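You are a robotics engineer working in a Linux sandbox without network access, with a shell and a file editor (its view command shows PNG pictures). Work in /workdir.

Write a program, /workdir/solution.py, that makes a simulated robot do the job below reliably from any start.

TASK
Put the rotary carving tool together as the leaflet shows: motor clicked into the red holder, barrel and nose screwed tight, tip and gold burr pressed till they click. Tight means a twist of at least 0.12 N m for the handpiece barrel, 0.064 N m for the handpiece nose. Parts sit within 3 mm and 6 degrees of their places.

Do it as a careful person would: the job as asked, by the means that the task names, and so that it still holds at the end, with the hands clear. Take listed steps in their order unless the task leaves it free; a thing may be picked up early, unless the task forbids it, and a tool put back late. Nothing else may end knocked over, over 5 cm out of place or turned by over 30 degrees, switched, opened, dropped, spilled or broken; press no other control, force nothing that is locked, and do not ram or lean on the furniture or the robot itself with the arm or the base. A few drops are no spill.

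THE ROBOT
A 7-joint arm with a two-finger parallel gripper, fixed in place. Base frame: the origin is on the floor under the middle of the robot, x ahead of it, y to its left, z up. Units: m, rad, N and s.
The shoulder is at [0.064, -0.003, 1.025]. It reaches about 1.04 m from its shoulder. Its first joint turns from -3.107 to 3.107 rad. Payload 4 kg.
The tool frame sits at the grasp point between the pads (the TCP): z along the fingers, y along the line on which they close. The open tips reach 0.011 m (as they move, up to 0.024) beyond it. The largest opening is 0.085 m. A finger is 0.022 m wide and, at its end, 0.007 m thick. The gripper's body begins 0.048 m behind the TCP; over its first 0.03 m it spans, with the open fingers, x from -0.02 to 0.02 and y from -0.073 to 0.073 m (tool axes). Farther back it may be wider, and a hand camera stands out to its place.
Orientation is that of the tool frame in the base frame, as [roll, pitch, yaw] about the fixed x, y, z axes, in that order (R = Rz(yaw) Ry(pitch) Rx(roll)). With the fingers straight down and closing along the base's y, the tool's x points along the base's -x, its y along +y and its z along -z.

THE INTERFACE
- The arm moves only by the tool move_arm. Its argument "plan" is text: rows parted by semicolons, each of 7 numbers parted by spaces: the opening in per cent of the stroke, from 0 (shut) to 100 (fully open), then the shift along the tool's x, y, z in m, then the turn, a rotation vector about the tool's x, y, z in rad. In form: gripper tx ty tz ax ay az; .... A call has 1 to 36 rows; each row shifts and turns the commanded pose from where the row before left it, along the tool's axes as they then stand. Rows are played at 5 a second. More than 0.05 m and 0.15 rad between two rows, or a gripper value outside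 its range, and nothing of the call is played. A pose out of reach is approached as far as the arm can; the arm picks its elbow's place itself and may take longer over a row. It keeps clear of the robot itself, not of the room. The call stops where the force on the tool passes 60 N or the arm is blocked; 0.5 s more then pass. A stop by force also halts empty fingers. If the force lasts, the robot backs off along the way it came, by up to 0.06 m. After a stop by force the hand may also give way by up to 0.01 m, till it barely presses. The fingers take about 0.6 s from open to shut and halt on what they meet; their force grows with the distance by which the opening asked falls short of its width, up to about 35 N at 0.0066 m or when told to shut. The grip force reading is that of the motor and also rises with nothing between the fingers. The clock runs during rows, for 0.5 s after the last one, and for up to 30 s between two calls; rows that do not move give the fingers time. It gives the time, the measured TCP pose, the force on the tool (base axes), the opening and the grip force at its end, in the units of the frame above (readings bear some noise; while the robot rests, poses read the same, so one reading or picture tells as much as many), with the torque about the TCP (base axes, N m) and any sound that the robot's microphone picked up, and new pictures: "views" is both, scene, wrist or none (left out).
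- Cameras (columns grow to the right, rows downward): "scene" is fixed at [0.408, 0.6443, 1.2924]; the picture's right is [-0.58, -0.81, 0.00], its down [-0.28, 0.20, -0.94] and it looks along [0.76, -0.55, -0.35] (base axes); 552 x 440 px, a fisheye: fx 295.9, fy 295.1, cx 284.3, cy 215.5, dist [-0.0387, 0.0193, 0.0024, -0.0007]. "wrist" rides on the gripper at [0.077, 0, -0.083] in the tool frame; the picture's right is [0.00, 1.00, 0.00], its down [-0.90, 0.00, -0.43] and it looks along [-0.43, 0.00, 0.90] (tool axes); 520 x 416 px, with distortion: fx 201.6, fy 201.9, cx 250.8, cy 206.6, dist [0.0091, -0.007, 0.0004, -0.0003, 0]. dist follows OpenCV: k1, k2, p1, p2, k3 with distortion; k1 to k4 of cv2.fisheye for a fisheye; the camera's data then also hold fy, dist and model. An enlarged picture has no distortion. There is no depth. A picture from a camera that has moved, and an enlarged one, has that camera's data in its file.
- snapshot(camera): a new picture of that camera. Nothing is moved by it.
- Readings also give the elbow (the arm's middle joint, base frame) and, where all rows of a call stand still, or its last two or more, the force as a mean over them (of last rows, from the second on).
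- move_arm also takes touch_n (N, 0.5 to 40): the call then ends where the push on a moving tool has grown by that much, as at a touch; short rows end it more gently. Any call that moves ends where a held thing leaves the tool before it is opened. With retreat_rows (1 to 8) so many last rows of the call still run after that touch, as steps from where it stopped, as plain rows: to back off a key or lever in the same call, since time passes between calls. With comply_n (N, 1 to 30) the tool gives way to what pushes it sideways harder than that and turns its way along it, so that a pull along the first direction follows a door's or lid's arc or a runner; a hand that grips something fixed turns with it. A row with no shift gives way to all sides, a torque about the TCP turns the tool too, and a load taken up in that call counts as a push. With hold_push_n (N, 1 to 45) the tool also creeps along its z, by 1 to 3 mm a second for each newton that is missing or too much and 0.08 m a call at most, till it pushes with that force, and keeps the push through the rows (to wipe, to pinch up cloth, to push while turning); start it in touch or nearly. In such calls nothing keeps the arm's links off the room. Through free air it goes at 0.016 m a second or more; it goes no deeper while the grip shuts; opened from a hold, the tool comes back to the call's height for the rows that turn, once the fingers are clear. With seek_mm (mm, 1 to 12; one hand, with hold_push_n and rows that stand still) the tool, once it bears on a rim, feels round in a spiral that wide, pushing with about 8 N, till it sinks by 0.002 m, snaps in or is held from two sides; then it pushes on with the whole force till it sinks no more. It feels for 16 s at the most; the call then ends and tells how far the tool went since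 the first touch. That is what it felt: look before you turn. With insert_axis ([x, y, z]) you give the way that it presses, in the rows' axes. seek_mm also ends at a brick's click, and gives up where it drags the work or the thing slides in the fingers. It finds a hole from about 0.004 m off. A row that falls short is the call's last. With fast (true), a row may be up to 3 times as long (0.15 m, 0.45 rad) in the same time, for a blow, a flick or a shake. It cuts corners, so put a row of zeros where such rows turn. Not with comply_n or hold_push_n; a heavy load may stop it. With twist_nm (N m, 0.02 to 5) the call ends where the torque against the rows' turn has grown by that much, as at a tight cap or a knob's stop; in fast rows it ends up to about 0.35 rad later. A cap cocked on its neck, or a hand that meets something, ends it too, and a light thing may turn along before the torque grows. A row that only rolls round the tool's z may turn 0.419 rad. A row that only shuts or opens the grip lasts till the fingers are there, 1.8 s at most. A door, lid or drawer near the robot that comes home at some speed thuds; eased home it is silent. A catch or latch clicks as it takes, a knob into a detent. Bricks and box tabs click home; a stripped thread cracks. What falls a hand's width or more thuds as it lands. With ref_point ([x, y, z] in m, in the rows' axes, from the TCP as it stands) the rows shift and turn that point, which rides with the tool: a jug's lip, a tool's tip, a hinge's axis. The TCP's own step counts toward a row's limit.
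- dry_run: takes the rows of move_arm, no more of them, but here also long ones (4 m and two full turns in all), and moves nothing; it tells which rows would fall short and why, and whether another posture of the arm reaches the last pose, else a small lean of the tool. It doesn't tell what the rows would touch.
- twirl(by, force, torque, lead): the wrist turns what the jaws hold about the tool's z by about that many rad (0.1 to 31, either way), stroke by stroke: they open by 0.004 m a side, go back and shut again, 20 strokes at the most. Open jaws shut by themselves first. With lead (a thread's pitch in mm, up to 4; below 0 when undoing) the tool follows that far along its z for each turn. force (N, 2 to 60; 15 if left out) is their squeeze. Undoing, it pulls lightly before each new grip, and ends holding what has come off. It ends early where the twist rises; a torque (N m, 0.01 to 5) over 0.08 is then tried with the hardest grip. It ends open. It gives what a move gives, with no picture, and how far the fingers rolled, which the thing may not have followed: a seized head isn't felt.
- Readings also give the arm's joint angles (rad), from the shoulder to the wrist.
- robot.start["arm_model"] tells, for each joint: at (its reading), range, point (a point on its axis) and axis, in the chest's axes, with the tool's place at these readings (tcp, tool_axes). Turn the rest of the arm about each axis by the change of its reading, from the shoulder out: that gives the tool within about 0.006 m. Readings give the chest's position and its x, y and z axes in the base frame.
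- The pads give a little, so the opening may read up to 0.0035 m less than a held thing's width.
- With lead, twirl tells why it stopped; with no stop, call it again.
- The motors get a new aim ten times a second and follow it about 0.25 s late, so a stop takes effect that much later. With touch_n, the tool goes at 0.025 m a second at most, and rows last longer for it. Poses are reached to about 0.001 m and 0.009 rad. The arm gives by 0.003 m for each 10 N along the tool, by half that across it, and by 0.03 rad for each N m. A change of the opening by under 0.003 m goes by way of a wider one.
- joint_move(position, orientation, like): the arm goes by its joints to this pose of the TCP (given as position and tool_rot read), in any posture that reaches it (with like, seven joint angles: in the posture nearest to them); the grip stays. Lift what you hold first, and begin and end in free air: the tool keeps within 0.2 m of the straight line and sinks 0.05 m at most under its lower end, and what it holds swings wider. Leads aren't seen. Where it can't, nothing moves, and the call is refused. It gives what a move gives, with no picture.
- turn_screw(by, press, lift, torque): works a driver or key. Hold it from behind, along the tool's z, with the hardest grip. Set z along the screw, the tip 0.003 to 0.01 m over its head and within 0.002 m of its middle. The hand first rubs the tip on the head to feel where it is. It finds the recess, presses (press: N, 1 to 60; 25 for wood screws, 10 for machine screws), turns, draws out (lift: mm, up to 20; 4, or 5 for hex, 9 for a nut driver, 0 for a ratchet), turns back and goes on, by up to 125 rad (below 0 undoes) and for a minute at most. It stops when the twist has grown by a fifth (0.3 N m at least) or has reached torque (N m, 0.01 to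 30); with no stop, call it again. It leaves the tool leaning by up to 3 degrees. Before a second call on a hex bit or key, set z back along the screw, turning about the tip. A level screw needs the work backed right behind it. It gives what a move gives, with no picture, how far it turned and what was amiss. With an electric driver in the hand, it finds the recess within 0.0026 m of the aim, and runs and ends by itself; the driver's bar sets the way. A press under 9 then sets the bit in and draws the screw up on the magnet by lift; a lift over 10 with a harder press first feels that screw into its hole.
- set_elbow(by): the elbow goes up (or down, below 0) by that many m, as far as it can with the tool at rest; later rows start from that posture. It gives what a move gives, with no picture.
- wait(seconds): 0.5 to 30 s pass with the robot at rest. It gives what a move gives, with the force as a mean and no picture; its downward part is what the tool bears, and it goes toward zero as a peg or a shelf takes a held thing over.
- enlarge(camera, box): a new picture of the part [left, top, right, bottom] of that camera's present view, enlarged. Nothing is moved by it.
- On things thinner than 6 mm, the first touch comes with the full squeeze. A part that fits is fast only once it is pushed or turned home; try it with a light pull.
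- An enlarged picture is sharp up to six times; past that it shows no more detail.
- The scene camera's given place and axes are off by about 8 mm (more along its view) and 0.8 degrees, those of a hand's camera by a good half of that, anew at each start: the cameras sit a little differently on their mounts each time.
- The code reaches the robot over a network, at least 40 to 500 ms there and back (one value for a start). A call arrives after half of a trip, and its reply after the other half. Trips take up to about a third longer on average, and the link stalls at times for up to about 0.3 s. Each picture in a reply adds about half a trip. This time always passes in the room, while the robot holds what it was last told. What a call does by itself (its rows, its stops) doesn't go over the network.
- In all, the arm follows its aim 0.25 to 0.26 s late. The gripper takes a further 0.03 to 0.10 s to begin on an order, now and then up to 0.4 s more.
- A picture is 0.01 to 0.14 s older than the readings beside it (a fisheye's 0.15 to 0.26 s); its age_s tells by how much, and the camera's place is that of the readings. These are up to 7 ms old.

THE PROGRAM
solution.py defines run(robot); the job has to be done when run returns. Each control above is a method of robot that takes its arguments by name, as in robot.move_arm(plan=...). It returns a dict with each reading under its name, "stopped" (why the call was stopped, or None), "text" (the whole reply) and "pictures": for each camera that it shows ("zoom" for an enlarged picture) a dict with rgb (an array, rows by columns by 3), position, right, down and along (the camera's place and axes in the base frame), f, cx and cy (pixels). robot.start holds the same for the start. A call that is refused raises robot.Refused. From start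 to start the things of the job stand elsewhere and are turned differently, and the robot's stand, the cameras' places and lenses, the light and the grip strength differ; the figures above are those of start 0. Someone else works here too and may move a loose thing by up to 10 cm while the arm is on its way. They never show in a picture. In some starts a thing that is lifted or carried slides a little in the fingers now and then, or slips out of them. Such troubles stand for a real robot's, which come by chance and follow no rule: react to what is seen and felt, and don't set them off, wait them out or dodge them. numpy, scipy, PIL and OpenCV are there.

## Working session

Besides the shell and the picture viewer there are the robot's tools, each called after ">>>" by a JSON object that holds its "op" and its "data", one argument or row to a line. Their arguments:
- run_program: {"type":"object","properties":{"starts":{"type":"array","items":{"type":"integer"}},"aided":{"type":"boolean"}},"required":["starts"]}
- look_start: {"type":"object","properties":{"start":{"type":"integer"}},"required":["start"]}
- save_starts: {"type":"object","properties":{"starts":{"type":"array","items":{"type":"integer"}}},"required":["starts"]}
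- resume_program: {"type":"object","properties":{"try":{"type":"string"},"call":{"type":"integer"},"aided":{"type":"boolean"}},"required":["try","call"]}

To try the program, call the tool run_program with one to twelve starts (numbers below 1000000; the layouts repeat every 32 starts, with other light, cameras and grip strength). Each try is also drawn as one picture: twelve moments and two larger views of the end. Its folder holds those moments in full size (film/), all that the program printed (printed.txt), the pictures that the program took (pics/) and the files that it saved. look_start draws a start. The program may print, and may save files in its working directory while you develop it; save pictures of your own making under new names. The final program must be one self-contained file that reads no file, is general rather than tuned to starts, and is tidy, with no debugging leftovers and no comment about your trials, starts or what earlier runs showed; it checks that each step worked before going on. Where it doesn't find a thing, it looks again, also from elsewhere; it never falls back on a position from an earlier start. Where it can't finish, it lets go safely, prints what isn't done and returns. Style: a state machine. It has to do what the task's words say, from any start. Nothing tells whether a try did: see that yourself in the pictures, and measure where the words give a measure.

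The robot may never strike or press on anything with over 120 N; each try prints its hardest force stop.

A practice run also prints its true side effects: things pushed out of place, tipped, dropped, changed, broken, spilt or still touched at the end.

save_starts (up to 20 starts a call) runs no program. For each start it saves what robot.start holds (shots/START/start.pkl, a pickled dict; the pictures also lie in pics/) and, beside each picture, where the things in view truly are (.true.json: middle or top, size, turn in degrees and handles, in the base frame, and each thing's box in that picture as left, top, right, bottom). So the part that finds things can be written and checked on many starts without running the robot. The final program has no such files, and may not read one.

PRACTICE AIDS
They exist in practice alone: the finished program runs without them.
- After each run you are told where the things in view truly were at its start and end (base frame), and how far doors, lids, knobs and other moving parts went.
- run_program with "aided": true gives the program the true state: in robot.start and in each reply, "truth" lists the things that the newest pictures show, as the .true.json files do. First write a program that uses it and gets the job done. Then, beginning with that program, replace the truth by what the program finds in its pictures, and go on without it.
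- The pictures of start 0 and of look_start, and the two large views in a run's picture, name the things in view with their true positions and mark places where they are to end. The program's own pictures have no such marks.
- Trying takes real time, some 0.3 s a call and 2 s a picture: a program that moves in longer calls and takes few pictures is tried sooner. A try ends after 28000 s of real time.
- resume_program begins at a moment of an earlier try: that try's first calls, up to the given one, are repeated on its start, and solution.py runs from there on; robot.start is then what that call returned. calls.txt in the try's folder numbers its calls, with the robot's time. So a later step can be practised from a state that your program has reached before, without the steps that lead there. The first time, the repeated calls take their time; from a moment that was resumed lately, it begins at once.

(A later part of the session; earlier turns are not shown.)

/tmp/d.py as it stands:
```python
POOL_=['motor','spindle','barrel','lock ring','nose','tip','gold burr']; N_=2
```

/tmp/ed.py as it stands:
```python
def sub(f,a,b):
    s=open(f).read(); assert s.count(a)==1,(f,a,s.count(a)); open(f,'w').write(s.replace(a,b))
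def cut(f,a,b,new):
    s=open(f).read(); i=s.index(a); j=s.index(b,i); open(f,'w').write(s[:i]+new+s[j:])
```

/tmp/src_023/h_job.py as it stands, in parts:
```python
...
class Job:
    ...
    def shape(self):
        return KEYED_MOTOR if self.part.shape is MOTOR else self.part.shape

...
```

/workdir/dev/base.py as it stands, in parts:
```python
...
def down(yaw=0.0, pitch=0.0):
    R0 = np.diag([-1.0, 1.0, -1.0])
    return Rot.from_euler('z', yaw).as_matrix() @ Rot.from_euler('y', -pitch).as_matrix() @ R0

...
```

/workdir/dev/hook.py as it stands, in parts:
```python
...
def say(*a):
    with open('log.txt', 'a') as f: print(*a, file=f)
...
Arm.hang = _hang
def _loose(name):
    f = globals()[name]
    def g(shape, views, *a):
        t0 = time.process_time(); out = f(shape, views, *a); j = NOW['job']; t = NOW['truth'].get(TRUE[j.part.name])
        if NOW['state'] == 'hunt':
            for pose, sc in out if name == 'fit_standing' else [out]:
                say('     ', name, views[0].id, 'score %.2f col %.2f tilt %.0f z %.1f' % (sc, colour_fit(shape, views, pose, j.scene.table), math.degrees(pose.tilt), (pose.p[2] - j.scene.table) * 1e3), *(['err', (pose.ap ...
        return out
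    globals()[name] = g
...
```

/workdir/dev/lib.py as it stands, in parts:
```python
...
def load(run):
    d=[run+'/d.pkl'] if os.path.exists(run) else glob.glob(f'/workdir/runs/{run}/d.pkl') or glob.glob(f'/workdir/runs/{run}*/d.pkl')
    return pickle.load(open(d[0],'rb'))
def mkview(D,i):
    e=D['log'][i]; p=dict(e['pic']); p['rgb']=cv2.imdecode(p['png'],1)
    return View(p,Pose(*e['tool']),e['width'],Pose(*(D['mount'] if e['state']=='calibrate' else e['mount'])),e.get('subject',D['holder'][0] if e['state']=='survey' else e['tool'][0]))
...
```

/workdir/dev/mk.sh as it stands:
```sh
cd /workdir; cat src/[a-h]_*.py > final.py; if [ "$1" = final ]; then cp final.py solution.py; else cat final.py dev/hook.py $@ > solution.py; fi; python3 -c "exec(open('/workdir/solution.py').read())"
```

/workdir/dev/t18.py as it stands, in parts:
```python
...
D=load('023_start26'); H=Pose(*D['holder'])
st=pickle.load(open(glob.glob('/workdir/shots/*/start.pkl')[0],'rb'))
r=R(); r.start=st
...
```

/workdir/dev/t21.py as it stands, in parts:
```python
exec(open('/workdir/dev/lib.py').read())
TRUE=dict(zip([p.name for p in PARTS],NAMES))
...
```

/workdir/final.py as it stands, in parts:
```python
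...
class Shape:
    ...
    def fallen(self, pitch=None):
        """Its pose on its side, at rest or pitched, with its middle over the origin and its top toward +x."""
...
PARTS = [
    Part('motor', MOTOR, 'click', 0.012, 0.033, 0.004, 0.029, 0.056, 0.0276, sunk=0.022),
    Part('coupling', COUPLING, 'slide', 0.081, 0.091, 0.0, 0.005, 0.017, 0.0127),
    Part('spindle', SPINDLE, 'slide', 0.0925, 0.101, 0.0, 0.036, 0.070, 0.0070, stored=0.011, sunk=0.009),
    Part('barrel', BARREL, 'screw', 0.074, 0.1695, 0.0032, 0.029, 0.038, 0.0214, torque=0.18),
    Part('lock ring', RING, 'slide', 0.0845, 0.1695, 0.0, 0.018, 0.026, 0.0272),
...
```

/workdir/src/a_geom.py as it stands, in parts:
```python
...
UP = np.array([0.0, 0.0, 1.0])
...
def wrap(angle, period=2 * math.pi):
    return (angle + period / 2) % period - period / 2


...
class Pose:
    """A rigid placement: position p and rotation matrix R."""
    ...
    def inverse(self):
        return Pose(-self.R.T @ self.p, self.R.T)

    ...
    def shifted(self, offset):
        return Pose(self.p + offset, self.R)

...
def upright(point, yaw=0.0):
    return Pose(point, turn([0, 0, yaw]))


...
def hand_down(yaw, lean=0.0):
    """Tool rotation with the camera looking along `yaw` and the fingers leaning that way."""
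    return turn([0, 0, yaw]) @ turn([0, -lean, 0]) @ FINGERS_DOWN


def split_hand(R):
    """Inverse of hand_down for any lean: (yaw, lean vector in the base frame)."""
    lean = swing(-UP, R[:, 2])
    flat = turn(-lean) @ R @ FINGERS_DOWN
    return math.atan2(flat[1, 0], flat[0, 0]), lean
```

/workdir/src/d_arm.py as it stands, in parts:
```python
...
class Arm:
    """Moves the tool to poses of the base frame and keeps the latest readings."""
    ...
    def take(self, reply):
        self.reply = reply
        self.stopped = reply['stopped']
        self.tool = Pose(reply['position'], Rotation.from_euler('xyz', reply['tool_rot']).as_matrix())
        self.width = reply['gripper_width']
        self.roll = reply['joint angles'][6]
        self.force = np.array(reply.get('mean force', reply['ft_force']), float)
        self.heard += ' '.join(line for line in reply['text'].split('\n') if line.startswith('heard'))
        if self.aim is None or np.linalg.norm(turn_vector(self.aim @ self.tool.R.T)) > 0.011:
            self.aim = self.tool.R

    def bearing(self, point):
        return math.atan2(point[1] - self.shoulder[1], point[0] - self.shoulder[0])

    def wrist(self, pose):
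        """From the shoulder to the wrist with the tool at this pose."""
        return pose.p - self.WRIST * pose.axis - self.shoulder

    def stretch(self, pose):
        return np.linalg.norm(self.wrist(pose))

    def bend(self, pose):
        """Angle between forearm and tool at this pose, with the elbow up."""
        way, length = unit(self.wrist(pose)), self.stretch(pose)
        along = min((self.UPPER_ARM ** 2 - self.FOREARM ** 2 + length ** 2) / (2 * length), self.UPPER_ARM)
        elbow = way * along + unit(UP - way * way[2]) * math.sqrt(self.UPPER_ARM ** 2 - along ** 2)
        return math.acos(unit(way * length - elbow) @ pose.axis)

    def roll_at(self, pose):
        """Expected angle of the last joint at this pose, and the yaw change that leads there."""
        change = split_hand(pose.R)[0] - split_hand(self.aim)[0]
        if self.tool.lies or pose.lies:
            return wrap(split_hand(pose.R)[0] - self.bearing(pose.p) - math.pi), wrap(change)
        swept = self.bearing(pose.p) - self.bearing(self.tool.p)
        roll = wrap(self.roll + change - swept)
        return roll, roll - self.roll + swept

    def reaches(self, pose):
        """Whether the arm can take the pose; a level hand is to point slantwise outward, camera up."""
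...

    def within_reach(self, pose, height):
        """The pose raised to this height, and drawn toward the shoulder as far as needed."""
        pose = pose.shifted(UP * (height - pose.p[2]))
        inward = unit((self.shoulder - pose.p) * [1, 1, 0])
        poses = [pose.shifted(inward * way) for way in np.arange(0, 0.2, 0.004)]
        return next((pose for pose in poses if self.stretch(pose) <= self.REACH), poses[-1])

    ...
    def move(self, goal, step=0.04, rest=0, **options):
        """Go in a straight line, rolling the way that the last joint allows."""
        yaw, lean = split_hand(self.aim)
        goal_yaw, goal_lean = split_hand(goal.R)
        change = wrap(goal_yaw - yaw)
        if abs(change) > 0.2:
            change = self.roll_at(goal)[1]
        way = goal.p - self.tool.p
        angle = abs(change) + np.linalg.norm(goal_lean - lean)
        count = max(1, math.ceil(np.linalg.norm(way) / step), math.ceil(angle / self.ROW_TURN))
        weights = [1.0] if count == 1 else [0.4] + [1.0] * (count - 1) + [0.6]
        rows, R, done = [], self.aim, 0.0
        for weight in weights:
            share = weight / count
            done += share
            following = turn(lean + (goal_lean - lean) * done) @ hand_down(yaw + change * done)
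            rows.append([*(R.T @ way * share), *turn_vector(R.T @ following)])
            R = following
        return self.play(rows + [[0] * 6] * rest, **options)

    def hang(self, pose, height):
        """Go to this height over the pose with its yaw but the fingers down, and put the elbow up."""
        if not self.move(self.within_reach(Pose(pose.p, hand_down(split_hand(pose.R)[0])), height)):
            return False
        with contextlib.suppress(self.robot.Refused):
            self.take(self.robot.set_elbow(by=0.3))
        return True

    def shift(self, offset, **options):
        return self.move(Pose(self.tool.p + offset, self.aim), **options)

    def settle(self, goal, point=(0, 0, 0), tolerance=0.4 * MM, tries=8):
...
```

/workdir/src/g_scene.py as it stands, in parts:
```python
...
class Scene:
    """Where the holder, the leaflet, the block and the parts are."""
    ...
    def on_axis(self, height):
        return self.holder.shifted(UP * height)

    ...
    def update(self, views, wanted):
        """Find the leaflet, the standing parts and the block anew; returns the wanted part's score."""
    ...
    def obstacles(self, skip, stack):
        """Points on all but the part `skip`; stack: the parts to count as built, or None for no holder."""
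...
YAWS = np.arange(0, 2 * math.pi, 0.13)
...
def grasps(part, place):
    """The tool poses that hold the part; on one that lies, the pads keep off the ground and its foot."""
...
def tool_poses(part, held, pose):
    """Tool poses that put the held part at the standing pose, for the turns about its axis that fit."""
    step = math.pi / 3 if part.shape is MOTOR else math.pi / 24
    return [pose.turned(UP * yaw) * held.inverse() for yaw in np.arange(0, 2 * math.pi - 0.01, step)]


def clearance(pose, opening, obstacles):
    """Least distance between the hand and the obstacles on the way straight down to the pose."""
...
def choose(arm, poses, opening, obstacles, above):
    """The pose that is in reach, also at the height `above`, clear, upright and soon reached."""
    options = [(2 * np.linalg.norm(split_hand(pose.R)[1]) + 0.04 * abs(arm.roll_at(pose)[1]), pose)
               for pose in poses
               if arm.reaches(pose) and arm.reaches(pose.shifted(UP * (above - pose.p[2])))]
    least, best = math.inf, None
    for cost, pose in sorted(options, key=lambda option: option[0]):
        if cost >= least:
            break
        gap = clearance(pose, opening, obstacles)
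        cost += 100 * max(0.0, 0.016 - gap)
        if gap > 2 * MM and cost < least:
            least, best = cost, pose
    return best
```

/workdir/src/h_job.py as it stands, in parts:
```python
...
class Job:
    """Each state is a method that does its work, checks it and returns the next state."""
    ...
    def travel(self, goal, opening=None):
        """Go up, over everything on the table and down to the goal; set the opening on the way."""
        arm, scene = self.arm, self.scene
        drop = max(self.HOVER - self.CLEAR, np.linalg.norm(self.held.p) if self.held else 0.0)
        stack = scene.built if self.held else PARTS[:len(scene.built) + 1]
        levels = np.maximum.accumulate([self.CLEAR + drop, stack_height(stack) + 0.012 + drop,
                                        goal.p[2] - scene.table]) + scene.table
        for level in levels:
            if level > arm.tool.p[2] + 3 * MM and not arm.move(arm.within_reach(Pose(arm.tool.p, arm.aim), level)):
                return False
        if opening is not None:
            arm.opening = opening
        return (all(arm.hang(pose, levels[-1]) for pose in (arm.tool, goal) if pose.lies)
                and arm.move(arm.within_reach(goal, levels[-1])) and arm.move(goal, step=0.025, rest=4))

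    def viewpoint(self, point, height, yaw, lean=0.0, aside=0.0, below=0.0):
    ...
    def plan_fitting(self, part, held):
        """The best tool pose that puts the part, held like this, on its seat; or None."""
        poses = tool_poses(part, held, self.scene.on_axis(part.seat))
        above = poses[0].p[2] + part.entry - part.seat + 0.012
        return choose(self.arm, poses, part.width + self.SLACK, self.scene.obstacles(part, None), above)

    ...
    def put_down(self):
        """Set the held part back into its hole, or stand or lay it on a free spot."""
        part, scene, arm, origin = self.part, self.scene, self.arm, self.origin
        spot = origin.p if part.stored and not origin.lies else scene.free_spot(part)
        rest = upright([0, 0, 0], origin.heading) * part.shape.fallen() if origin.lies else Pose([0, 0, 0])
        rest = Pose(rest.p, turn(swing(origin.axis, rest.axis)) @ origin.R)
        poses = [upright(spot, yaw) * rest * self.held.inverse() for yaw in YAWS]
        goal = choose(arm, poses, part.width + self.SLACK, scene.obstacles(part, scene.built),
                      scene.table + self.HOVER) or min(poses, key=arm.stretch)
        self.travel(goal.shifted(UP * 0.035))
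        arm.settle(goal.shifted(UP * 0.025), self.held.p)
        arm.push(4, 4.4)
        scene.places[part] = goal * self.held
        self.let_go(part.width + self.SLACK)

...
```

>>> {"op": "run_program", "data": {
  "starts": [1,2,3,4,6,8],
  "aided": true
}}

```text
start 1: the program ran to its end; ended at 598 s after 275 calls; force stops 0; side effects: none; picture: runs/032_start1/film.png
truly, at the start (base frame, m): drive coupling middle [0.543, -0.144, 0.75], turned 156.0 degrees; collet spindle middle [0.736, -0.046, 0.789], turned -113.0 degrees; ribbed lock ring middle [0.6, -0.11, 0.755], turned -43.0 degrees; handpiece motor middle [0.462, -0.207, 0.779], turned -156.0 degrees; handpiece barrel middle [0.696, 0.131, 0.764], turned 115.0 degrees; handpiece nose middle [0.653, 0.187, 0.765], turned -5.0 degrees; nose tip middle [0.568, 0.034, 0.745], turned 0.0 degrees; gold ball burr middle [0.704, -0.12, 0.77], turned -113.0 degrees
truly, at the end (base frame, m): drive coupling middle [0.63, -0.02, 0.831], turned 155.0 degrees; collet spindle middle [0.63, -0.02, 0.871], turned -113.0 degrees; ribbed lock ring middle [0.6, -0.11, 0.755], turned -43.0 degrees; handpiece motor middle [0.63, -0.02, 0.792], turned -152.0 degrees; handpiece barrel middle [0.468, -0.07, 0.752], turned 38.0 degrees; handpiece nose middle [0.641, 0.207, 0.765], turned -9.0 degrees; nose tip middle [0.568, 0.034, 0.745], turned 0.0 degrees; gold ball burr middle [0.704, -0.12, 0.77], turned -113.0 degrees; blue taper burr middle [0.72, -0.083, 0.771], turned -113.0 degrees; burr block middle [0.72, -0.083, 0.75], turned -113.0 degrees; carving tool leaflet middle [0.927, -0.036, 0.873], turned -87.0 degrees
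Stopped: could not set the part down (barrel). Not done: barrel, lock ring, nose, tip, gold burr
|motor * pre. |coupling *. |spindle *. |barrel gra DROP LOST sur HUNT |barrel~ gra car set |barrel~ gra car set |barrel~ gra car set |barrel~ gra car set |barrel~ gra car set cpu 112

start 2: the program ran to its end; ended at 529 s after 274 calls; force stops 0; side effects: none; picture: runs/032_start2/film.png
truly, at the start (base frame, m): drive coupling middle [0.603, 0.026, 0.75], turned 62.0 degrees; collet spindle middle [0.724, -0.132, 0.789], turned -66.0 degrees; ribbed lock ring middle [0.666, 0.015, 0.755], turned 79.0 degrees; handpiece motor middle [0.516, -0.175, 0.779], turned 11.0 degrees; handpiece barrel middle [0.672, 0.104, 0.764], turned -62.0 degrees; handpiece nose middle [0.549, -0.013, 0.765], turned 8.0 degrees; nose tip middle [0.44, -0.041, 0.745], turned 163.0 degrees; gold ball burr middle [0.757, -0.206, 0.77], turned -66.0 degrees; blue taper burr middle [0.741, -0.169, 0.771], turned -66.0 degrees; burr block middle [0.741, -0.169, 0.75], turned -66.0 degrees
truly, at the end (base frame, m): drive coupling middle [0.63, -0.07, 0.831], turned 64.0 degrees; collet spindle middle [0.491, -0.166, 0.746], turned -151.0 degrees; ribbed lock ring middle [0.666, 0.015, 0.755], turned 79.0 degrees; handpiece motor middle [0.63, -0.07, 0.792], turned 30.0 degrees; handpiece barrel middle [0.672, 0.104, 0.764], turned -62.0 degrees; handpiece nose middle [0.549, -0.013, 0.765], turned 8.0 degrees; nose tip middle [0.44, -0.041, 0.745], turned 163.0 degrees; gold ball burr middle [0.757, -0.206, 0.77], turned -66.0 degrees; blue taper burr middle [0.741, -0.169, 0.771], turned -66.0 degrees; burr block middle [0.741, -0.169, 0.75], turned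 -66.0 degrees; carving tool leaflet middle [0.945, -0.065, 0.873], turned -95.0 degrees
Stopped: could not set the part down (spindle). Not done: spindle, barrel, lock ring, nose, tip, gold burr
|motor * pre. |coupling *. |spindle gra DROP LOST sur HUNT |spindle~ gra car set |spindle~ gra car set |spindle~ gra car set |spindle~ gra car set |spindle~ gra car set cpu 109

start 3: the program ran to its end; ended at 841 s after 377 calls; force stops 0; side effects: none; picture: runs/032_start3/film.png
truly, at the start (base frame, m): drive coupling middle [0.445, -0.002, 0.75], turned -25.0 degrees; collet spindle middle [0.679, -0.068, 0.789], turned -84.0 degrees; ribbed lock ring middle [0.691, -0.006, 0.755], turned 124.0 degrees; handpiece motor middle [0.458, 0.21, 0.779], turned 153.0 degrees; handpiece barrel middle [0.63, 0.187, 0.764], turned 167.0 degrees; handpiece nose middle [0.491, -0.016, 0.765], turned -53.0 degrees; nose tip middle [0.453, -0.132, 0.745], turned 30.0 degrees; gold ball burr middle [0.686, -0.148, 0.77], turned -84.0 degrees
truly, at the end (base frame, m): collet spindle middle [0.58, 0.03, 0.871], turned -86.0 degrees; ribbed lock ring middle [0.58, 0.03, 0.839], turned 126.0 degrees; handpiece motor middle [0.58, 0.03, 0.792], turned 148.0 degrees; handpiece barrel middle [0.58, 0.03, 0.838], turned 171.0 degrees; handpiece nose middle [0.58, 0.03, 0.879], turned -46.0 degrees; nose tip middle [0.58, 0.03, 0.905], turned 19.0 degrees; gold ball burr middle [0.58, 0.03, 0.915], turned -137.0 degrees; blue taper burr middle [0.683, -0.108, 0.771], turned -85.0 degrees; carving tool leaflet middle [0.849, 0.021, 0.873], turned -89.0 degrees; burr block middle [0.683, -0.107, 0.75], turned -85.0 degrees
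The carving tool is put together.
|motor gra DROP LOST sur |motor * pre. |coupling *. |spindle *. |barrel * scr. |lock ring *. |nose * scr. |tip * pre. |gold burr gra DROP LOST sur HUNT |gold burr~ * rel INSP ver fin cpu 108

start 4: the program ran to its end; ended at 904 s after 382 calls; force stops 0; side effects: none; picture: runs/032_start4/film.png
truly, at the start (base frame, m): drive coupling middle [0.514, 0.125, 0.75], turned 133.0 degrees; collet spindle middle [0.584, -0.027, 0.789], turned -118.0 degrees; ribbed lock ring middle [0.409, -0.088, 0.755], turned -44.0 degrees; handpiece motor middle [0.57, 0.173, 0.779], turned -111.0 degrees; handpiece barrel middle [0.521, 0.04, 0.764], turned 177.0 degrees; handpiece nose middle [0.687, 0.141, 0.765], turned 4.0 degrees; nose tip middle [0.39, 0.06, 0.745], turned 109.0 degrees; burr block middle [0.565, -0.063, 0.75], turned -118.0 degrees; black plug middle [0.65, -0.39, 0.747], turned -90.0 degrees
truly, at the end (base frame, m): collet spindle middle [0.58, 0.08, 0.871], turned -153.0 degrees; ribbed lock ring middle [0.58, 0.08, 0.839], turned -43.0 degrees; handpiece motor middle [0.58, 0.08, 0.792], turned -92.0 degrees; handpiece barrel middle [0.58, 0.08, 0.838], turned -178.0 degrees; handpiece nose middle [0.58, 0.08, 0.879], turned 3.0 degrees; nose tip middle [0.58, 0.08, 0.905], turned 111.0 degrees; gold ball burr middle [0.58, 0.08, 0.915], turned -119.0 degrees; blue taper burr middle [0.566, -0.061, 0.771], turned -117.0 degrees; burr block middle [0.566, -0.061, 0.75], turned -117.0 degrees; carving tool leaflet middle [0.909, 0.07, 0.873], turned -87.0 degrees
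The carving tool is put together.
|motor * pre. |coupling *. |spindle gra DROP LOST sur HUNT |spindle~ * rel INSP ver |barrel * scr. |lock ring *. |nose gra DROP LOST sur |nose * scr. |tip * pre. |gold burr * pre. fin cpu 130

start 6: the program ran to its end; ended at 805 s after 351 calls; force stops 0; side effects: none; picture: runs/032_start6/film.png
truly, at the start (base frame, m): drive coupling middle [0.56, 0.02, 0.75], turned 99.0 degrees; collet spindle middle [0.693, -0.062, 0.789], turned -119.0 degrees; ribbed lock ring middle [0.507, 0.073, 0.755], turned 85.0 degrees; handpiece motor middle [0.469, 0.19, 0.779], turned 156.0 degrees; handpiece barrel middle [0.561, -0.03, 0.764], turned 56.0 degrees; handpiece nose middle [0.56, 0.101, 0.765], turned -64.0 degrees; nose tip middle [0.629, 0.132, 0.745], turned -45.0 degrees; black plug middle [0.7, -0.44, 0.747], turned -90.0 degrees; burr block middle [0.673, -0.097, 0.75], turned -119.0 degrees; blue plug middle [0.786, -0.31, 0.747], turned -90.0 degrees
truly, at the end (base frame, m): collet spindle middle [0.63, 0.031, 0.871], turned 53.0 degrees; ribbed lock ring middle [0.63, 0.03, 0.839], turned 88.0 degrees; handpiece motor middle [0.63, 0.03, 0.792], turned 149.0 degrees; handpiece barrel middle [0.63, 0.03, 0.838], turned 56.0 degrees; handpiece nose middle [0.63, 0.03, 0.879], turned -59.0 degrees; nose tip middle [0.63, 0.03, 0.905], turned -46.0 degrees; gold ball burr middle [0.63, 0.031, 0.915], turned -100.0 degrees; blue taper burr middle [0.673, -0.097, 0.771], turned -119.0 degrees; carving tool leaflet middle [0.868, 0.008, 0.873], turned -91.0 degrees; burr block middle [0.673, -0.097, 0.75], turned -119.0 degrees
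The carving tool is put together.
|motor gra DROP LOST sur |motor * pre. |coupling *. |spindle gra DROP LOST sur HUNT |spindle~ * rel INSP ver |barrel * scr. |lock ring *. |nose * scr. |tip * pre. |gold burr * pre. fin cpu 144

start 8: the program ran to its end; ended at 836 s after 378 calls; force stops 0; side effects: none; picture: runs/032_start8/film.png
truly, at the start (base frame, m): drive coupling middle [0.504, -0.02, 0.75], turned -163.0 degrees; collet spindle middle [0.73, -0.131, 0.789], turned -111.0 degrees; ribbed lock ring middle [0.574, -0.158, 0.755], turned -25.0 degrees; handpiece motor middle [0.662, 0.101, 0.779], turned 103.0 degrees; handpiece barrel middle [0.754, -0.003, 0.764], turned 178.0 degrees; handpiece nose middle [0.546, -0.007, 0.765], turned -31.0 degrees; nose tip middle [0.584, 0.101, 0.745], turned -41.0 degrees; gold ball burr middle [0.702, -0.206, 0.77], turned -111.0 degrees
truly, at the end (base frame, m): collet spindle middle [0.63, -0.02, 0.871], turned -109.0 degrees; ribbed lock ring middle [0.63, -0.02, 0.839], turned -27.0 degrees; handpiece motor middle [0.63, -0.02, 0.792], turned 149.0 degrees; handpiece barrel middle [0.63, -0.02, 0.838], turned -176.0 degrees; handpiece nose middle [0.63, -0.02, 0.879], turned 1.0 degrees; nose tip middle [0.63, -0.02, 0.905], turned -135.0 degrees; gold ball burr middle [0.63, -0.02, 0.915], turned -110.0 degrees; blue taper burr middle [0.716, -0.168, 0.771], turned -110.0 degrees; carving tool leaflet middle [0.894, -0.025, 0.873], turned -93.0 degrees; burr block middle [0.716, -0.168, 0.75], turned -110.0 degrees
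The carving tool is put together.
|motor * pre. |coupling *. |spindle *. |barrel gra car ali SLID2.6 ins scr. |lock ring *. |nose gra DROP LOST sur |nose * scr. |tip gra DROP LOST sur HUNT |tip~ * rel INSP ver |gold burr * pre. fin cpu 105
```

```bash
cd /workdir && for r in 1 2; do grep -A34 '^RECOVER' runs/032_start$r/log.txt | grep -v 'seen \|leaflet\|touch_n\|MAKE_ROOM\|update' | cut -c1-220; echo; done; grep -h 'fit_fallen\|fit_standing' runs/032_start[3468]/log.txt | cut -c1-150;  grep -h -A3 '^      hang' runs/032_start[34]/log.txt | cut -c1-200
```

```text
RECOVER barrel t=266 tool [694.2 131.3 854.7] j [ 0.42  1.19  1.05  0.74 -1.03  1.67 -2.43] elb 1.18 w 0.0339 table 0.7400
SURVEY barrel t=267 tool [694.8 131.5 855.3] j [ 0.43  1.2   1.08  0.73 -1.06  1.69 -2.42] elb 1.17 w 0.0377 table 0.7400
HUNT barrel t=284 tool [ 622.3  -19.4 1050.6] j [ 0.59  0.78  1.38  1.2  -0.82  1.57 -2.76] elb 1.32 w 0.0850 table 0.7400
      fit_fallen 34 score 0.58 col 1.00 tilt 96 z 14.7 err [-0.31 -0.52  0.21] 96 cpu 3
      fit_fallen 34 score 0.58 col 1.00 tilt 97 z 15.2 err [-0.32 -0.53  0.42] 96 cpu 12
      fit_standing 34 score 0.15 col 0.96 tilt 0 z 0.0 err [-3.67  5.35 12.01] 96 cpu 0
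      fit_standing 34 score 0.09 col 0.85 tilt 0 z 20.0 err [-17.78   6.96  32.01] 96 cpu 0
      fit_standing 34 score 0.10 col 0.93 tilt 0 z 14.0 err [-9.93  3.88 26.01] 96 cpu 0
HUNT barrel t=331 tool [591.9 136.5 950. ] j [ 0.82  0.89  1.24  1.29 -0.83  1.5  -2.61] elb 1.29 w 0.0850 table 0.7400
APPROACH barrel t=331 tool [591.9 136.5 950. ] j [ 0.82  0.89  1.24  1.29 -0.83  1.5  -2.61] elb 1.29 w 0.0850 table 0.7400
      fit 37 BARREL moved(tool) [ 0.1  -0.08 -0.02] tilt [-35.01  44.96] rel holder [ 33.54 161.43  14.71] score 0.54 | true err [-0.23 -0.59  0.21] tilt 96 dyaw -29.5
GRASP barrel t=355 tool [641.2 169.  866.7] j [ 0.5   0.97  0.72  1.05 -0.71  1.42 -0.77] elb 1.26 w 0.0377 table 0.7400 stance [ 1.02  0.   16.03] lean 0.16
      fit 38 BARREL moved(tool) [-0.12  0.31  0.02] tilt [-34.74  45.17] rel holder [ 33.22 161.34  14.71] score 0.52 | true err [-0.43 -0.59  0.21] tilt 96 dyaw 15.4
      fit 39 BARREL moved(tool) [-0.37 -0.03  0.06] tilt [-35.44  44.62] rel holder [ 32.82 161.97  14.71] score 0.52 | true err [-1.12 -0.19  0.21] tilt 96 dyaw 16.7
CARRY barrel t=372 tool [642.2 168.8 766.7] j [ 0.5   1.1   0.67  1.13 -0.78  1.24 -0.7 ] elb 1.21 w 0.0214 table 0.7400
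SET_DOWN barrel t=375 tool [642.4 168.6 792. ] j [ 0.5   1.06  0.68  1.11 -0.76  1.28 -0.71] elb 1.23 w 0.0214 table 0.7400
      play 22 {'hold_push_n': 4} went [  0.2   0.1 -24.8] F [-0.26  0.08  1.02] w 0.0214 foot [-147.22  -68.86  -59.49]  
      play 6 {'hold_push_n': 1} went [-0.5 -0.2  0. ] F [0.02 0.13 0.48] w 0.0214 foot [-147.68  -69.03  -59.49]  
APPROACH barrel t=396 tool [461.6 -61.9 765.6] j [ 0.19  0.81  0.65  1.89 -0.74  0.87 -0.02] elb 1.31 w 0.0378 table 0.7400
      fit 40 BARREL moved(tool) [0.17 0.06 0.  ] tilt [-35.88  44.27] rel holder [-145.3   -67.73   14.71] score 0.52 | true err [-0.42 -0.03  0.21] tilt 96 dyaw 23.1
GRASP barrel t=409 tool [456.5 -57.  868.2] j [ 0.41  0.53  0.79  1.95 -0.5   0.86 -0.26] elb 1.38 w 0.0378 table 0.7400 stance [ 5.    0.   14.79] lean 0.00
      fit 41 BARREL moved(tool) [ 0.03  0.21 -0.  ] tilt [-35.89  44.26] rel holder [-145.45  -67.88   14.71] score 0.55 | true err [-0.58 -0.19  0.21] tilt 96 dyaw -7.7
      fit 42 BARREL moved(tool) [ 0.13  0.13 -0.  ] tilt [-36.09  44.1 ] rel holder [-145.16  -68.41   14.71] score 0.52 | true err [ 0.63 -0.79  0.21] tilt 96 dyaw -8.2
CARRY barrel t=421 tool [460.3 -57.8 766.1] j [ 0.27  0.73  0.6   2.02 -0.72  0.61 -0.06] elb 1.33 w 0.0209 table 0.7400
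SET_DOWN barrel t=424 tool [460.6 -57.3 791.8] j [ 0.3   0.68  0.65  2.   -0.67  0.67 -0.11] elb 1.35 w 0.0209 table 0.7400

RECOVER spindle t=198 tool [ 722.6 -129.9  856.8] j [ 0.2   1.42  1.81  0.64 -1.44  1.81 -3.06] elb 1.08 w 0.0189 table 0.7401
SURVEY spindle t=200 tool [ 722.7 -129.9  857. ] j [ 0.2   1.42  1.81  0.64 -1.44  1.81 -3.06] elb 1.08 w 0.0227 table 0.7401
HUNT spindle t=213 tool [ 620.2  -64.6 1050.4] j [ 0.53  0.95  1.69  1.19 -1.06  1.75 -2.76] elb 1.26 w 0.0853 table 0.7401
      fit_fallen 27 score 0.27 col 0.33 tilt 94 z 8.4 err [  0.79  -2.96 -11.94] 113 cpu 3
      fit_fallen 27 score 0.46 col 0.89 tilt 114 z 32.8 err [ 0.38 -0.7  -0.81] 113 cpu 19
      fit_standing 27 score 0.15 col 0.22 tilt 0 z -0.0 err [  7.28 -15.85  20.58] 113 cpu 0
      fit_standing 27 score 0.15 col 0.22 tilt 0 z 14.0 err [  5.06 -10.33  34.58] 113 cpu 0
      fit_standing 27 score 0.11 col 0.11 tilt 0 z 20.0 err [ 3.81 -4.78 40.58] 113 cpu 0
HUNT spindle t=265 tool [ 646.7 -101.5  908.4] j [ 0.34  1.1   1.39  1.15 -1.07  1.61 -2.37] elb 1.21 w 0.0853 table 0.7401
APPROACH spindle t=265 tool [ 646.7 -101.5  908.4] j [ 0.34  1.1   1.39  1.15 -1.07  1.61 -2.37] elb 1.21 w 0.0853 table 0.7401
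      fit 30 SPINDLE moved(tool) [0.02 0.05 0.  ] tilt [-29.38  43.33] rel holder [ 83.76 -61.98  32.76] score 0.53 | true err [-0.04 -0.6  -0.81] tilt 113 dyaw -26.2
GRASP spindle t=297 tool [691.6 -99.6 867.7] j [ 0.21  1.1   1.06  0.96 -0.9   1.48 -0.4 ] elb 1.21 w 0.0234 table 0.7401 stance [ 1.77  0.   15.83] lean 0.00
      fit 31 SPINDLE moved(tool) [-0.09  0.24  0.  ] tilt [-29.29  43.39] rel holder [ 83.52 -62.04  32.76] score 0.51 | true err [-0.23 -0.62 -0.81] tilt 113 dyaw -26.2
      fit 32 SPINDLE moved(tool) [-0.03 -0.13 -0.  ] tilt [-29.25  43.41] rel holder [ 83.77 -63.44  32.77] score 0.49 | true err [-0.96 -0.01 -0.81] tilt 113 dyaw -20.1
CARRY spindle t=309 tool [691.1 -99.2 771.8] j [ 0.22  1.21  1.01  1.05 -0.96  1.31 -0.34] elb 1.17 w 0.0074 table 0.7401
SET_DOWN spindle t=311 tool [691.5 -99.4 797.8] j [ 0.22  1.18  1.02  1.03 -0.94  1.35 -0.35] elb 1.18 w 0.0074 table 0.7401
      play 22 {'hold_push_n': 4} went [ -0.7   0.2 -20.3] F [-0.26  0.22  1.44] w 0.0074 foot [-119.21 -127.52  -79.42]  
      play 6 {'hold_push_n': 1} went [0.  0.1 0. ] F [0.03 0.37 0.96] w 0.0074 foot [-119.27 -127.46  -79.42]  
APPROACH spindle t=332 tool [ 489.5 -164.9  766.4] j [ 0.    1.1   0.94  1.48 -0.89  1.42  0.14] elb 1.21 w 0.0227 table 0.7401
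      fit 33 SPINDLE moved(tool) [ 0.28  0.57 -0.  ] tilt [-30.8   48.18] rel holder [-125.12 -129.53    8.44] score 0.40 | true err [0.12 0.11 0.06] tilt 94 dyaw 23.0
GRASP spindle t=342 tool [ 485.2 -158.9  867.6] j [ 0.32  0.79  1.13  1.77 -0.79  1.12  0.1 ] elb 1.32 w 0.0227 table 0.7401 stance [ 5.69  0.   19.68] lean 0.00
      fit 34 SPINDLE moved(tool) [-0.06 -0.12  0.  ] tilt [-30.88  48.13] rel holder [-125.05 -129.41    8.44] score 0.50 | true err [0.14 0.19 0.06] tilt 94 dyaw 22.9
      fit 35 SPINDLE moved(tool) [ 0.42  0.12 -0.  ] tilt [-30.76  48.2 ] rel holder [-125.11 -129.36    8.44] score 0.49 | true err [0.15 0.3  0.06] tilt 94 dyaw 22.8
CARRY spindle t=352 tool [ 479.7 -159.9  765.4] j [ 0.23  0.94  0.97  1.87 -0.99  0.92  0.23] elb 1.27 w 0.0072 table 0.7401

      fit_fallen 61 score 0.53 col 0.83 tilt 86 z 1.4 err [-0.36 -0.17  0.37] 86 cpu 2
      fit_fallen 61 score 0.51 col 0.83 tilt 88 z 3.6 err [-0.63 -0.26  1.33] 86 cpu 9
      fit_standing 61 score 0.16 col 0.00 tilt 0 z -0.0 err [-6.48 16.8  22.98] 86 cpu 0
      fit_standing 61 score 0.14 col 0.22 tilt 0 z 14.0 err [-7.44 18.07 36.98] 86 cpu 0
      fit_standing 61 score 0.11 col 0.56 tilt 0 z 20.0 err [-18.76  41.91  42.98] 86 cpu 0
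      fit_fallen 28 score 0.41 col 0.89 tilt 94 z 8.4 err [-0.83  0.19  3.  ] 96 cpu 3
      fit_fallen 28 score 0.34 col 0.67 tilt 98 z 12.3 err [-0.66  1.74  3.72] 96 cpu 19
      fit_standing 28 score 0.12 col 0.17 tilt 0 z 0.0 err [12.12  0.37 35.52] 96 cpu 0
      fit_standing 28 score 0.14 col 0.11 tilt 0 z 14.0 err [12.84  0.13 49.52] 96 cpu 0
      fit_standing 28 score 0.12 col 0.00 tilt 0 z 20.0 err [10.08  0.12 55.52] 96 cpu 0
      fit_fallen 33 score 0.53 col 1.00 tilt 94 z 8.4 err [ 0.41 -0.05  0.17] 94 cpu 3
      fit_fallen 33 score 0.53 col 1.00 tilt 94 z 8.6 err [ 0.42 -0.09  0.19] 94 cpu 19
      fit_standing 33 score 0.12 col 0.11 tilt 0 z -0.0 err [  0.4  -29.97  32.69] 94 cpu 0
      fit_standing 33 score 0.12 col 0.17 tilt 0 z 14.0 err [ -0.48 -30.44  46.69] 94 cpu 0
      fit_standing 33 score 0.12 col 0.11 tilt 0 z 20.0 err [ -3.62 -18.04  52.69] 94 cpu 0
      fit_fallen 55 score 0.50 col 1.00 tilt 90 z 7.5 err [ 0.2  -0.35  0.74] 90 cpu 2
      fit_fallen 55 score 0.44 col 1.00 tilt 124 z 9.6 err [ 0.28  1.52 -0.04] 90 cpu 6
      fit_standing 55 score 0.31 col 1.00 tilt 0 z 0.0 err [ 0.43  0.81 -1.81] 90 cpu 0
      fit_standing 55 score 0.16 col 1.00 tilt 0 z 14.0 err [-2.84 -3.27 12.19] 90 cpu 0
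      fit_standing 55 score 0.12 col 1.00 tilt 0 z 20.0 err [-9.22 -0.9  18.19] 90 cpu 0
      hang True [571.79  11.09 970.57] axis [ 0.38  0.92 -0.07] j [-0.12  0.56 -0.24  1.35  0.13  1.25  1.05] 
ALIGN gold burr t=812 tool [570.9  10.7 971. ] j [-1.12  1.18 -0.87  1.73 -0.84  1.    2.38] elb 1.19 w 0.0091 table 0.7400
      fit 68 BURR moved(tool) [0.01 0.1  0.03] tilt [-0.19 -0.04] rel holder [ -0.67  -0.38 182.47] score 0.54 | true err [ 0.15 -0.18 -0.56] tilt 0 dyaw 24.3
      fit 68 BURR moved(tool) [0.01 0.1  0.03] tilt [-0.18 -0.02] rel holder [ -0.66  -0.38 182.46] score 0.54 | true err [ 0.16 -0.17 -0.56] tilt 0 dyaw 24.3
--
      hang True [573.   12.5 982.7] axis [ 0.39  0.92 -0.07] j [-0.13  0.55 -0.26  1.35  0.14  1.26  1.04] 
VERIFY gold burr t=833 tool [579.8  30.3 960.8] j [-0.09  0.59 -0.25  1.35  0.14  1.23  0.98] elb 1.38 w 0.0600 table 0.7400
      fit 69 BURR moved(tool) [-0.17 -0.09  0.26] tilt [ 0.19 -0.08] rel holder [  0.25  -0.12 148.94] score 0.39 | true err [ 0.24  0.06 -0.08] tilt 0 dyaw -13.0
      STACK gold burr [ 0.25 -0.12 -0.06] score 0.54 fast True
--
      hang True [569.89  97.13 898.54] axis [ 0.51 -0.86  0.06] j [ 0.24  0.62  0.09  1.46 -0.05  1.07 -1.19] 
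ALIGN spindle t=342 tool [569.8  96.9 897.9] j [ 1.26  1.38  0.79  1.58  0.8   1.16 -2.47] elb 1.10 w 0.0077 table 0.7400
      fit 35 SPINDLE moved(tool) [-0.03  0.19  1.  ] tilt [0.17 0.4 ] rel holder [ -0.33  -0.65 112.37] score 0.50 | true err [-1.4   2.86  0.89] tilt 3 dyaw -27.1
      fit 35 SPINDLE moved(tool) [-0.11  0.19  0.99] tilt [0.32 0.15] rel holder [ -0.33  -0.64 112.29] score 0.51 | true err [-1.3   2.7   0.81] tilt 3 dyaw -27.1
--
      hang True [569.1  98.  949.2] axis [ 0.51 -0.86  0.06] j [ 0.31  0.58  0.2   1.39 -0.12  1.19 -1.13] 
VERIFY spindle t=376 tool [581.   80.3 904.4] j [ 0.27  0.64  0.2   1.43 -0.13  1.09 -1.1 ] elb 1.36 w 0.0599 table 0.7400
      fit 36 SPINDLE moved(tool) [-0.36 -0.    0.91] tilt [-0.2  0.2] rel holder [ 0.22 -0.09 92.59] score 0.61 | true err [-0.1   0.28  0.11] tilt 0 dyaw 2.0
      STACK spindle [ 0.22 -0.09  0.09] score 0.61 fast True
```

```bash
cd /workdir && cat > dev/t22.py <<'E'
exec(open('/workdir/dev/lib.py').read())
class R: pass
st=pickle.load(open(glob.glob('/workdir/shots/*/start.pkl')[0],'rb')); r=R(); r.start=st
job=Job(r); arm=job.arm
for hx,hy,part in ((.63,-.02,PARTS[3]),(.63,-.07,PARTS[2]),(.58,.03,PARTS[0]),(.73,.08,PARTS[0])):
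  s=job.scene=Scene(upright([hx,hy,.74],math.pi/2),arm.shoulder); s.built=PARTS[:PARTS.index(part)]
  place=upright([hx-.11,hy+.08,.74],2.2)*part.shape.fallen(); s.places={part:place}
  print(part.name)
  seen=set()
  for g in grasps(part,place):
    held=g.inverse()*place; P=tool_poses(part,held,s.on_axis(part.seat)); L=round(math.pi-P[0].tilt,2)
    if P[0].R[2,0]<=0 or L in seen: continue
    seen.add(L)
    Q=[p for p in P if 0.6<abs(wrap(p.heading-arm.bearing(p.p)))<1.25]
    print('  L',L,'off',np.array([wrap(p.heading-arm.bearing(p.p)) for p in Q]).round(2),'bend',np.array([arm.bend(p) for p in Q]).round(2),'clr',np.array([clearance(p,part.width+.016,s.obstacles(part,None))*1e3 for p in Q[:2]]).round(0),[int(arm.reaches(p)) for p in Q])
E
python3 dev/t22.py
```

```text
barrel
  L 2.16 off [-1.17 -1.04 -0.9  -0.77 -0.64  0.71  0.84  0.97  1.11  1.24] bend [2.14 2.13 2.13 2.16 2.21 2.18 2.14 2.13 2.13 2.16] clr [-154. -154.] [0, 0, 0, 0, 0, 0, 0, 0, 0, 0]
  L 2.0 off [-1.17 -1.04 -0.9  -0.77 -0.64  0.71  0.84  0.97  1.11  1.24] bend [2.01 1.98 1.98 2.01 2.06 2.03 1.99 1.98 2.   2.03] clr [-103. -103.] [0, 0, 0, 0, 0, 0, 0, 0, 0, 0]
  L 1.84 off [-1.17 -1.04 -0.9  -0.77 -0.64  0.71  0.84  0.97  1.11  1.24] bend [1.87 1.84 1.83 1.85 1.9  1.87 1.83 1.83 1.85 1.9 ] clr [-47. -47.] [1, 1, 1, 1, 0, 1, 1, 1, 1, 1]
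  L 1.68 off [-1.17 -1.04 -0.9  -0.77 -0.64  0.71  0.84  0.97  1.11  1.24] bend [1.73 1.68 1.67 1.68 1.73 1.7  1.67 1.67 1.7  1.76] clr [12. 12.] [1, 1, 1, 1, 1, 1, 1, 1, 1, 1]
  L 1.52 off [-1.17 -1.04 -0.9  -0.77 -0.64  0.71  0.84  0.98  1.11  1.24] bend [1.59 1.53 1.5  1.51 1.55 1.52 1.5  1.51 1.56 1.63] clr [46. 46.] [1, 1, 1, 1, 1, 1, 1, 1, 1, 1]
  L 1.36 off [-1.17 -1.04 -0.91 -0.77 -0.64  0.71  0.84  0.98  1.11  1.24] bend [1.45 1.38 1.34 1.33 1.36 1.34 1.33 1.36 1.42 1.5 ] clr [62. 62.] [1, 1, 1, 1, 1, 1, 1, 1, 1, 1]
  L 1.2 off [-1.17 -1.04 -0.91 -0.77 -0.64  0.71  0.84  0.98  1.11  1.24] bend [1.32 1.24 1.18 1.14 1.15 1.14 1.16 1.21 1.28 1.37] clr [80. 80.] [1, 1, 1, 1, 1, 1, 1, 1, 1, 1]
spindle
  L 1.95 off [-1.22 -1.09 -0.96 -0.82 -0.69  0.67  0.8   0.94  1.07  1.2 ] bend [1.99 1.95 1.94 1.95 2.   2.01 1.96 1.94 1.95 1.98] clr [-64. -64.] [0, 0, 0, 0, 0, 0, 0, 0, 0, 0]
  L 1.79 off [-1.22 -1.09 -0.95 -0.82 -0.69  0.67  0.8   0.94  1.07  1.2 ] bend [1.86 1.81 1.78 1.79 1.83 1.84 1.79 1.78 1.8  1.85] clr [-7. -7.] [1, 1, 1, 1, 1, 1, 1, 1, 1, 1]
  L 1.63 off [-1.22 -1.09 -0.95 -0.82 -0.69  0.67  0.8   0.94  1.07  1.2 ] bend [1.72 1.66 1.63 1.62 1.66 1.66 1.62 1.62 1.65 1.71] clr [53. 53.] [1, 1, 1, 1, 1, 1, 1, 1, 1, 1]
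  L 1.47 off [-1.22 -1.09 -0.96 -0.82 -0.69  0.67  0.8   0.94  1.07  1.2 ] bend [1.59 1.52 1.47 1.45 1.47 1.48 1.45 1.46 1.51 1.58] clr [75. 75.] [1, 1, 1, 1, 1, 1, 1, 1, 1, 1]
motor
  L 2.05 off [] bend [] clr [] []
  L 1.89 off [] bend [] clr [] []
  L 1.73 off [] bend [] clr [] []
  L 1.57 off [] bend [] clr [] []
  L 1.41 off [] bend [] clr [] []
  L 1.25 off [] bend [] clr [] []
  L 1.09 off [] bend [] clr [] []
motor
  L 2.05 off [-0.66] bend [1.94] clr [-181.] [0]
  L 1.89 off [-0.66] bend [1.81] clr [-127.] [1]
  L 1.73 off [-0.66] bend [1.66] clr [-69.] [1]
  L 1.57 off [-0.66] bend [1.5] clr [-22.] [1]
  L 1.41 off [-0.65] bend [1.32] clr [-5.] [1]
  L 1.25 off [-0.65] bend [1.12] clr [12.] [1]
  L 1.09 off [-0.65] bend [0.92] clr [28.] [1]
```

```bash
cd /workdir && cat > dev/t22.py <<'E'
exec(open('/workdir/dev/lib.py').read())
class R: pass
st=pickle.load(open(glob.glob('/workdir/shots/*/start.pkl')[0],'rb')); r=R(); r.start=st
job=Job(r); arm=job.arm
for run,part,k in (('032_start1',PARTS[3],42),('032_start2',PARTS[2],35)):
  D=load(run); ids=[i for i,e in enumerate(D['log']) if e['state']=='survey']
  s=job.scene=Scene(Pose(*D['holder']),arm.shoulder); s.built=PARTS[:PARTS.index(part)]
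  s.update([mkview(D,i) for i in ids[2:4]],part)
  f=D['log'][k]['fits'][-1]; place=Pose(f[1],f[2]); held=Pose(*D['log'][k]['tool']).inverse()*place
  P=tool_poses(part,held,s.on_axis(part.seat)); print(part.name,'L',math.pi-P[0].tilt,P[0].R[2,0],P[0].p)
  Q=[p for p in P if 0.6<abs(wrap(p.heading-arm.bearing(p.p)))<1.25]; up=UP*(part.entry-part.seat+.012)
  print('off',np.array([wrap(p.heading-arm.bearing(p.p)) for p in Q]).round(2),'bend',np.array([arm.bend(p.shifted(up)) for p in Q]).round(2),'clr',np.array([clearance(p,part.width+.016,s.obstacles(part,None))*1e3 for p in Q]).round(0),[int(arm.reaches(p)) for p in Q])
  s.places[part]=place; G=grasps(part,place); print(len(G),[ (round(math.pi-g.tilt,2),int(arm.reaches(g)),round(clearance(g,part.width+.016,s.obstacles(part,s.built))*1e3)) for g in G if job.plan_fitting(part,g.inverse()*place)])
E
python3 dev/t22.py
```

```text
barrel L 1.6756896584092267 -0.9944506857520671 [ 0.629 -0.035  0.852]
off [-1.13 -0.99 -0.86 -0.73  0.62  0.75  0.88  1.02  1.15] bend [1.72 1.67 1.65 1.65 1.68 1.65 1.65 1.68 1.73] clr [-13. -13. -13. -13. -13. -13. -13. -13. -13.] [0, 0, 0, 0, 0, 0, 0, 0, 0]
32 [(0.0, 1, 85), (0.0, 1, 85), (0.16, 1, 69), (0.16, 1, 69), (0.32, 1, 52), (0.32, 1, 52), (0.48, 1, 33)]
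spindle L 1.6368365477378273 -0.9978176595871686 [ 0.63  -0.09   0.878]
off [-1.23 -1.1  -0.96 -0.83 -0.7   0.66  0.79  0.93  1.06  1.19] bend [1.73 1.67 1.63 1.62 1.65 1.66 1.62 1.62 1.65 1.71] clr [18. 18. 12.  0.  0. 18. 18. 18. 18. 18.] [0, 0, 0, 0, 0, 0, 0, 0, 0, 0]
18 [(0.0, 1, 77), (0.0, 1, 77), (0.0, 1, 77), (0.0, 1, 77), (0.0, 1, 77), (0.16, 1, 70)]
```

```bash
cd /workdir && python3 - <<'E'
exec(open('/tmp/ed.py').read())
cut('src/d_arm.py','    def roll_at(','    def within_reach(','''    def slant(self, pose):
        """How far the pose's yaw is from pointing straight away from the shoulder."""
        return wrap(split_hand(pose.R)[0] - self.bearing(pose.p))

    def yaw_to(self, pose):
        """The change of yaw to this pose, the way round that the last joint allows."""
        change = split_hand(pose.R)[0] - split_hand(self.aim)[0]
        if self.tool.lies or pose.lies:
            return wrap(change)
        rough = wrap(self.slant(pose) - math.pi) - self.joints[6] + self.bearing(pose.p) - self.bearing(self.tool.p)
        return rough + wrap(change - rough)

    def reaches(self, pose):
        """Whether the arm can take the pose; a level hand is to point slantwise outward, camera up."""
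        if self.stretch(pose) > self.REACH:
            return False
        if not pose.lies:
            return abs(self.slant(pose)) > math.pi - self.ROLL_LIMIT
        return (pose.R[2, 0] > 0 and 0.6 < abs(self.slant(pose)) < 1.65
                and math.hypot(*self.wrist(pose)[:2]) > 0.31 and self.bend(pose) < 1.9)

    def effort(self, pose):
        """How awkward the pose is, and how far the wrist has to roll to get there."""
        return (2 * (math.pi - pose.tilt) + 0.04 * abs(self.yaw_to(pose))
                + 0.3 * pose.lies * abs(abs(self.slant(pose)) - 1.0))

''')
sub('src/d_arm.py',"self.roll = reply['joint angles'][6]","self.joints = reply['joint angles']")
sub('src/d_arm.py',"change = self.roll_at(goal)[1]","change = self.yaw_to(goal)")
cut('src/d_arm.py','    def hang(','    def shift(','''    def hang(self, pose, height):
        """Go to this height over the pose, with its yaw but the fingers down."""
        return self.move(self.within_reach(Pose(pose.p, hand_down(split_hand(pose.R)[0])), height))

    def lift_elbow(self):
        """Put the elbow back up if it has swung out to the side."""
        if abs(self.joints[2]) > 0.5 and not self.tool.lies:
            with contextlib.suppress(self.robot.Refused):
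                self.take(self.robot.set_elbow(by=0.3))

''')
sub('src/g_scene.py','''    options = [(2 * np.linalg.norm(split_hand(pose.R)[1]) + 0.04 * abs(arm.roll_at(pose)[1]), pose)
               for pose in poses
''','''    options = [(arm.effort(pose), pose) for pose in poses
''')
sub('src/h_job.py','''        return (all(arm.hang(pose, levels[-1]) for pose in (arm.tool, goal) if pose.lies)
                and arm.move(arm.within_reach(goal, levels[-1])) and arm.move(goal, step=0.025, rest=4))
''','''        arm.lift_elbow()
        for pose in (arm.tool, goal):
            if pose.lies and not arm.hang(pose, levels[-1]):
                return False
            arm.lift_elbow()
        return arm.move(arm.within_reach(goal, levels[-1])) and arm.move(goal, step=0.025, rest=4)
''')
sub('src/h_job.py','''        arm.lift_elbow()
        for pose in (arm.tool, goal):
            if pose.lies and not arm.hang(pose, levels[-1]):
                return False
            arm.lift_elbow()
''','''        for pose in (arm.tool, goal):
            if pose.lies and not arm.hang(pose, levels[-1]):
                return False
            if pose.lies or pose is not goal:
                arm.lift_elbow()
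''')
sub('src/h_job.py','''        poses = [upright(spot, yaw) * rest * self.held.inverse() for yaw in YAWS]
''','''        across = [yaw for yaw in YAWS if abs(math.sin(yaw + origin.heading - arm.bearing(spot))) > 0.85]
        poses = [upright(spot, yaw) * rest * self.held.inverse() for yaw in (across if origin.lies else YAWS)]
''')
sub('src/h_job.py','or stand or lay it on a free spot."""','or on a free spot; a fallen one across the arm\'s way."""')
sub('dev/hook.py','def _loose(','''_le = Arm.lift_elbow
def _lift(self):
    j, p, t = self.joints, self.tool.p, self.reply['t']; _le(self)
    if self.reply['t'] > t: say('      elbow', np.array(j), '->', np.array(self.joints), (self.tool.p - p) * 1e3, 'dt %.1f' % (self.reply['t'] - t), self.stopped or '')
Arm.lift_elbow = _lift
def _loose(''')
E
echo "POOL_=['motor','coupling','spindle','barrel','lock ring','nose','tip','gold burr']; N_=3" > /tmp/d.py; sh dev/mk.sh /tmp/d.py dev/drop.py
```

```text
(no output)
```

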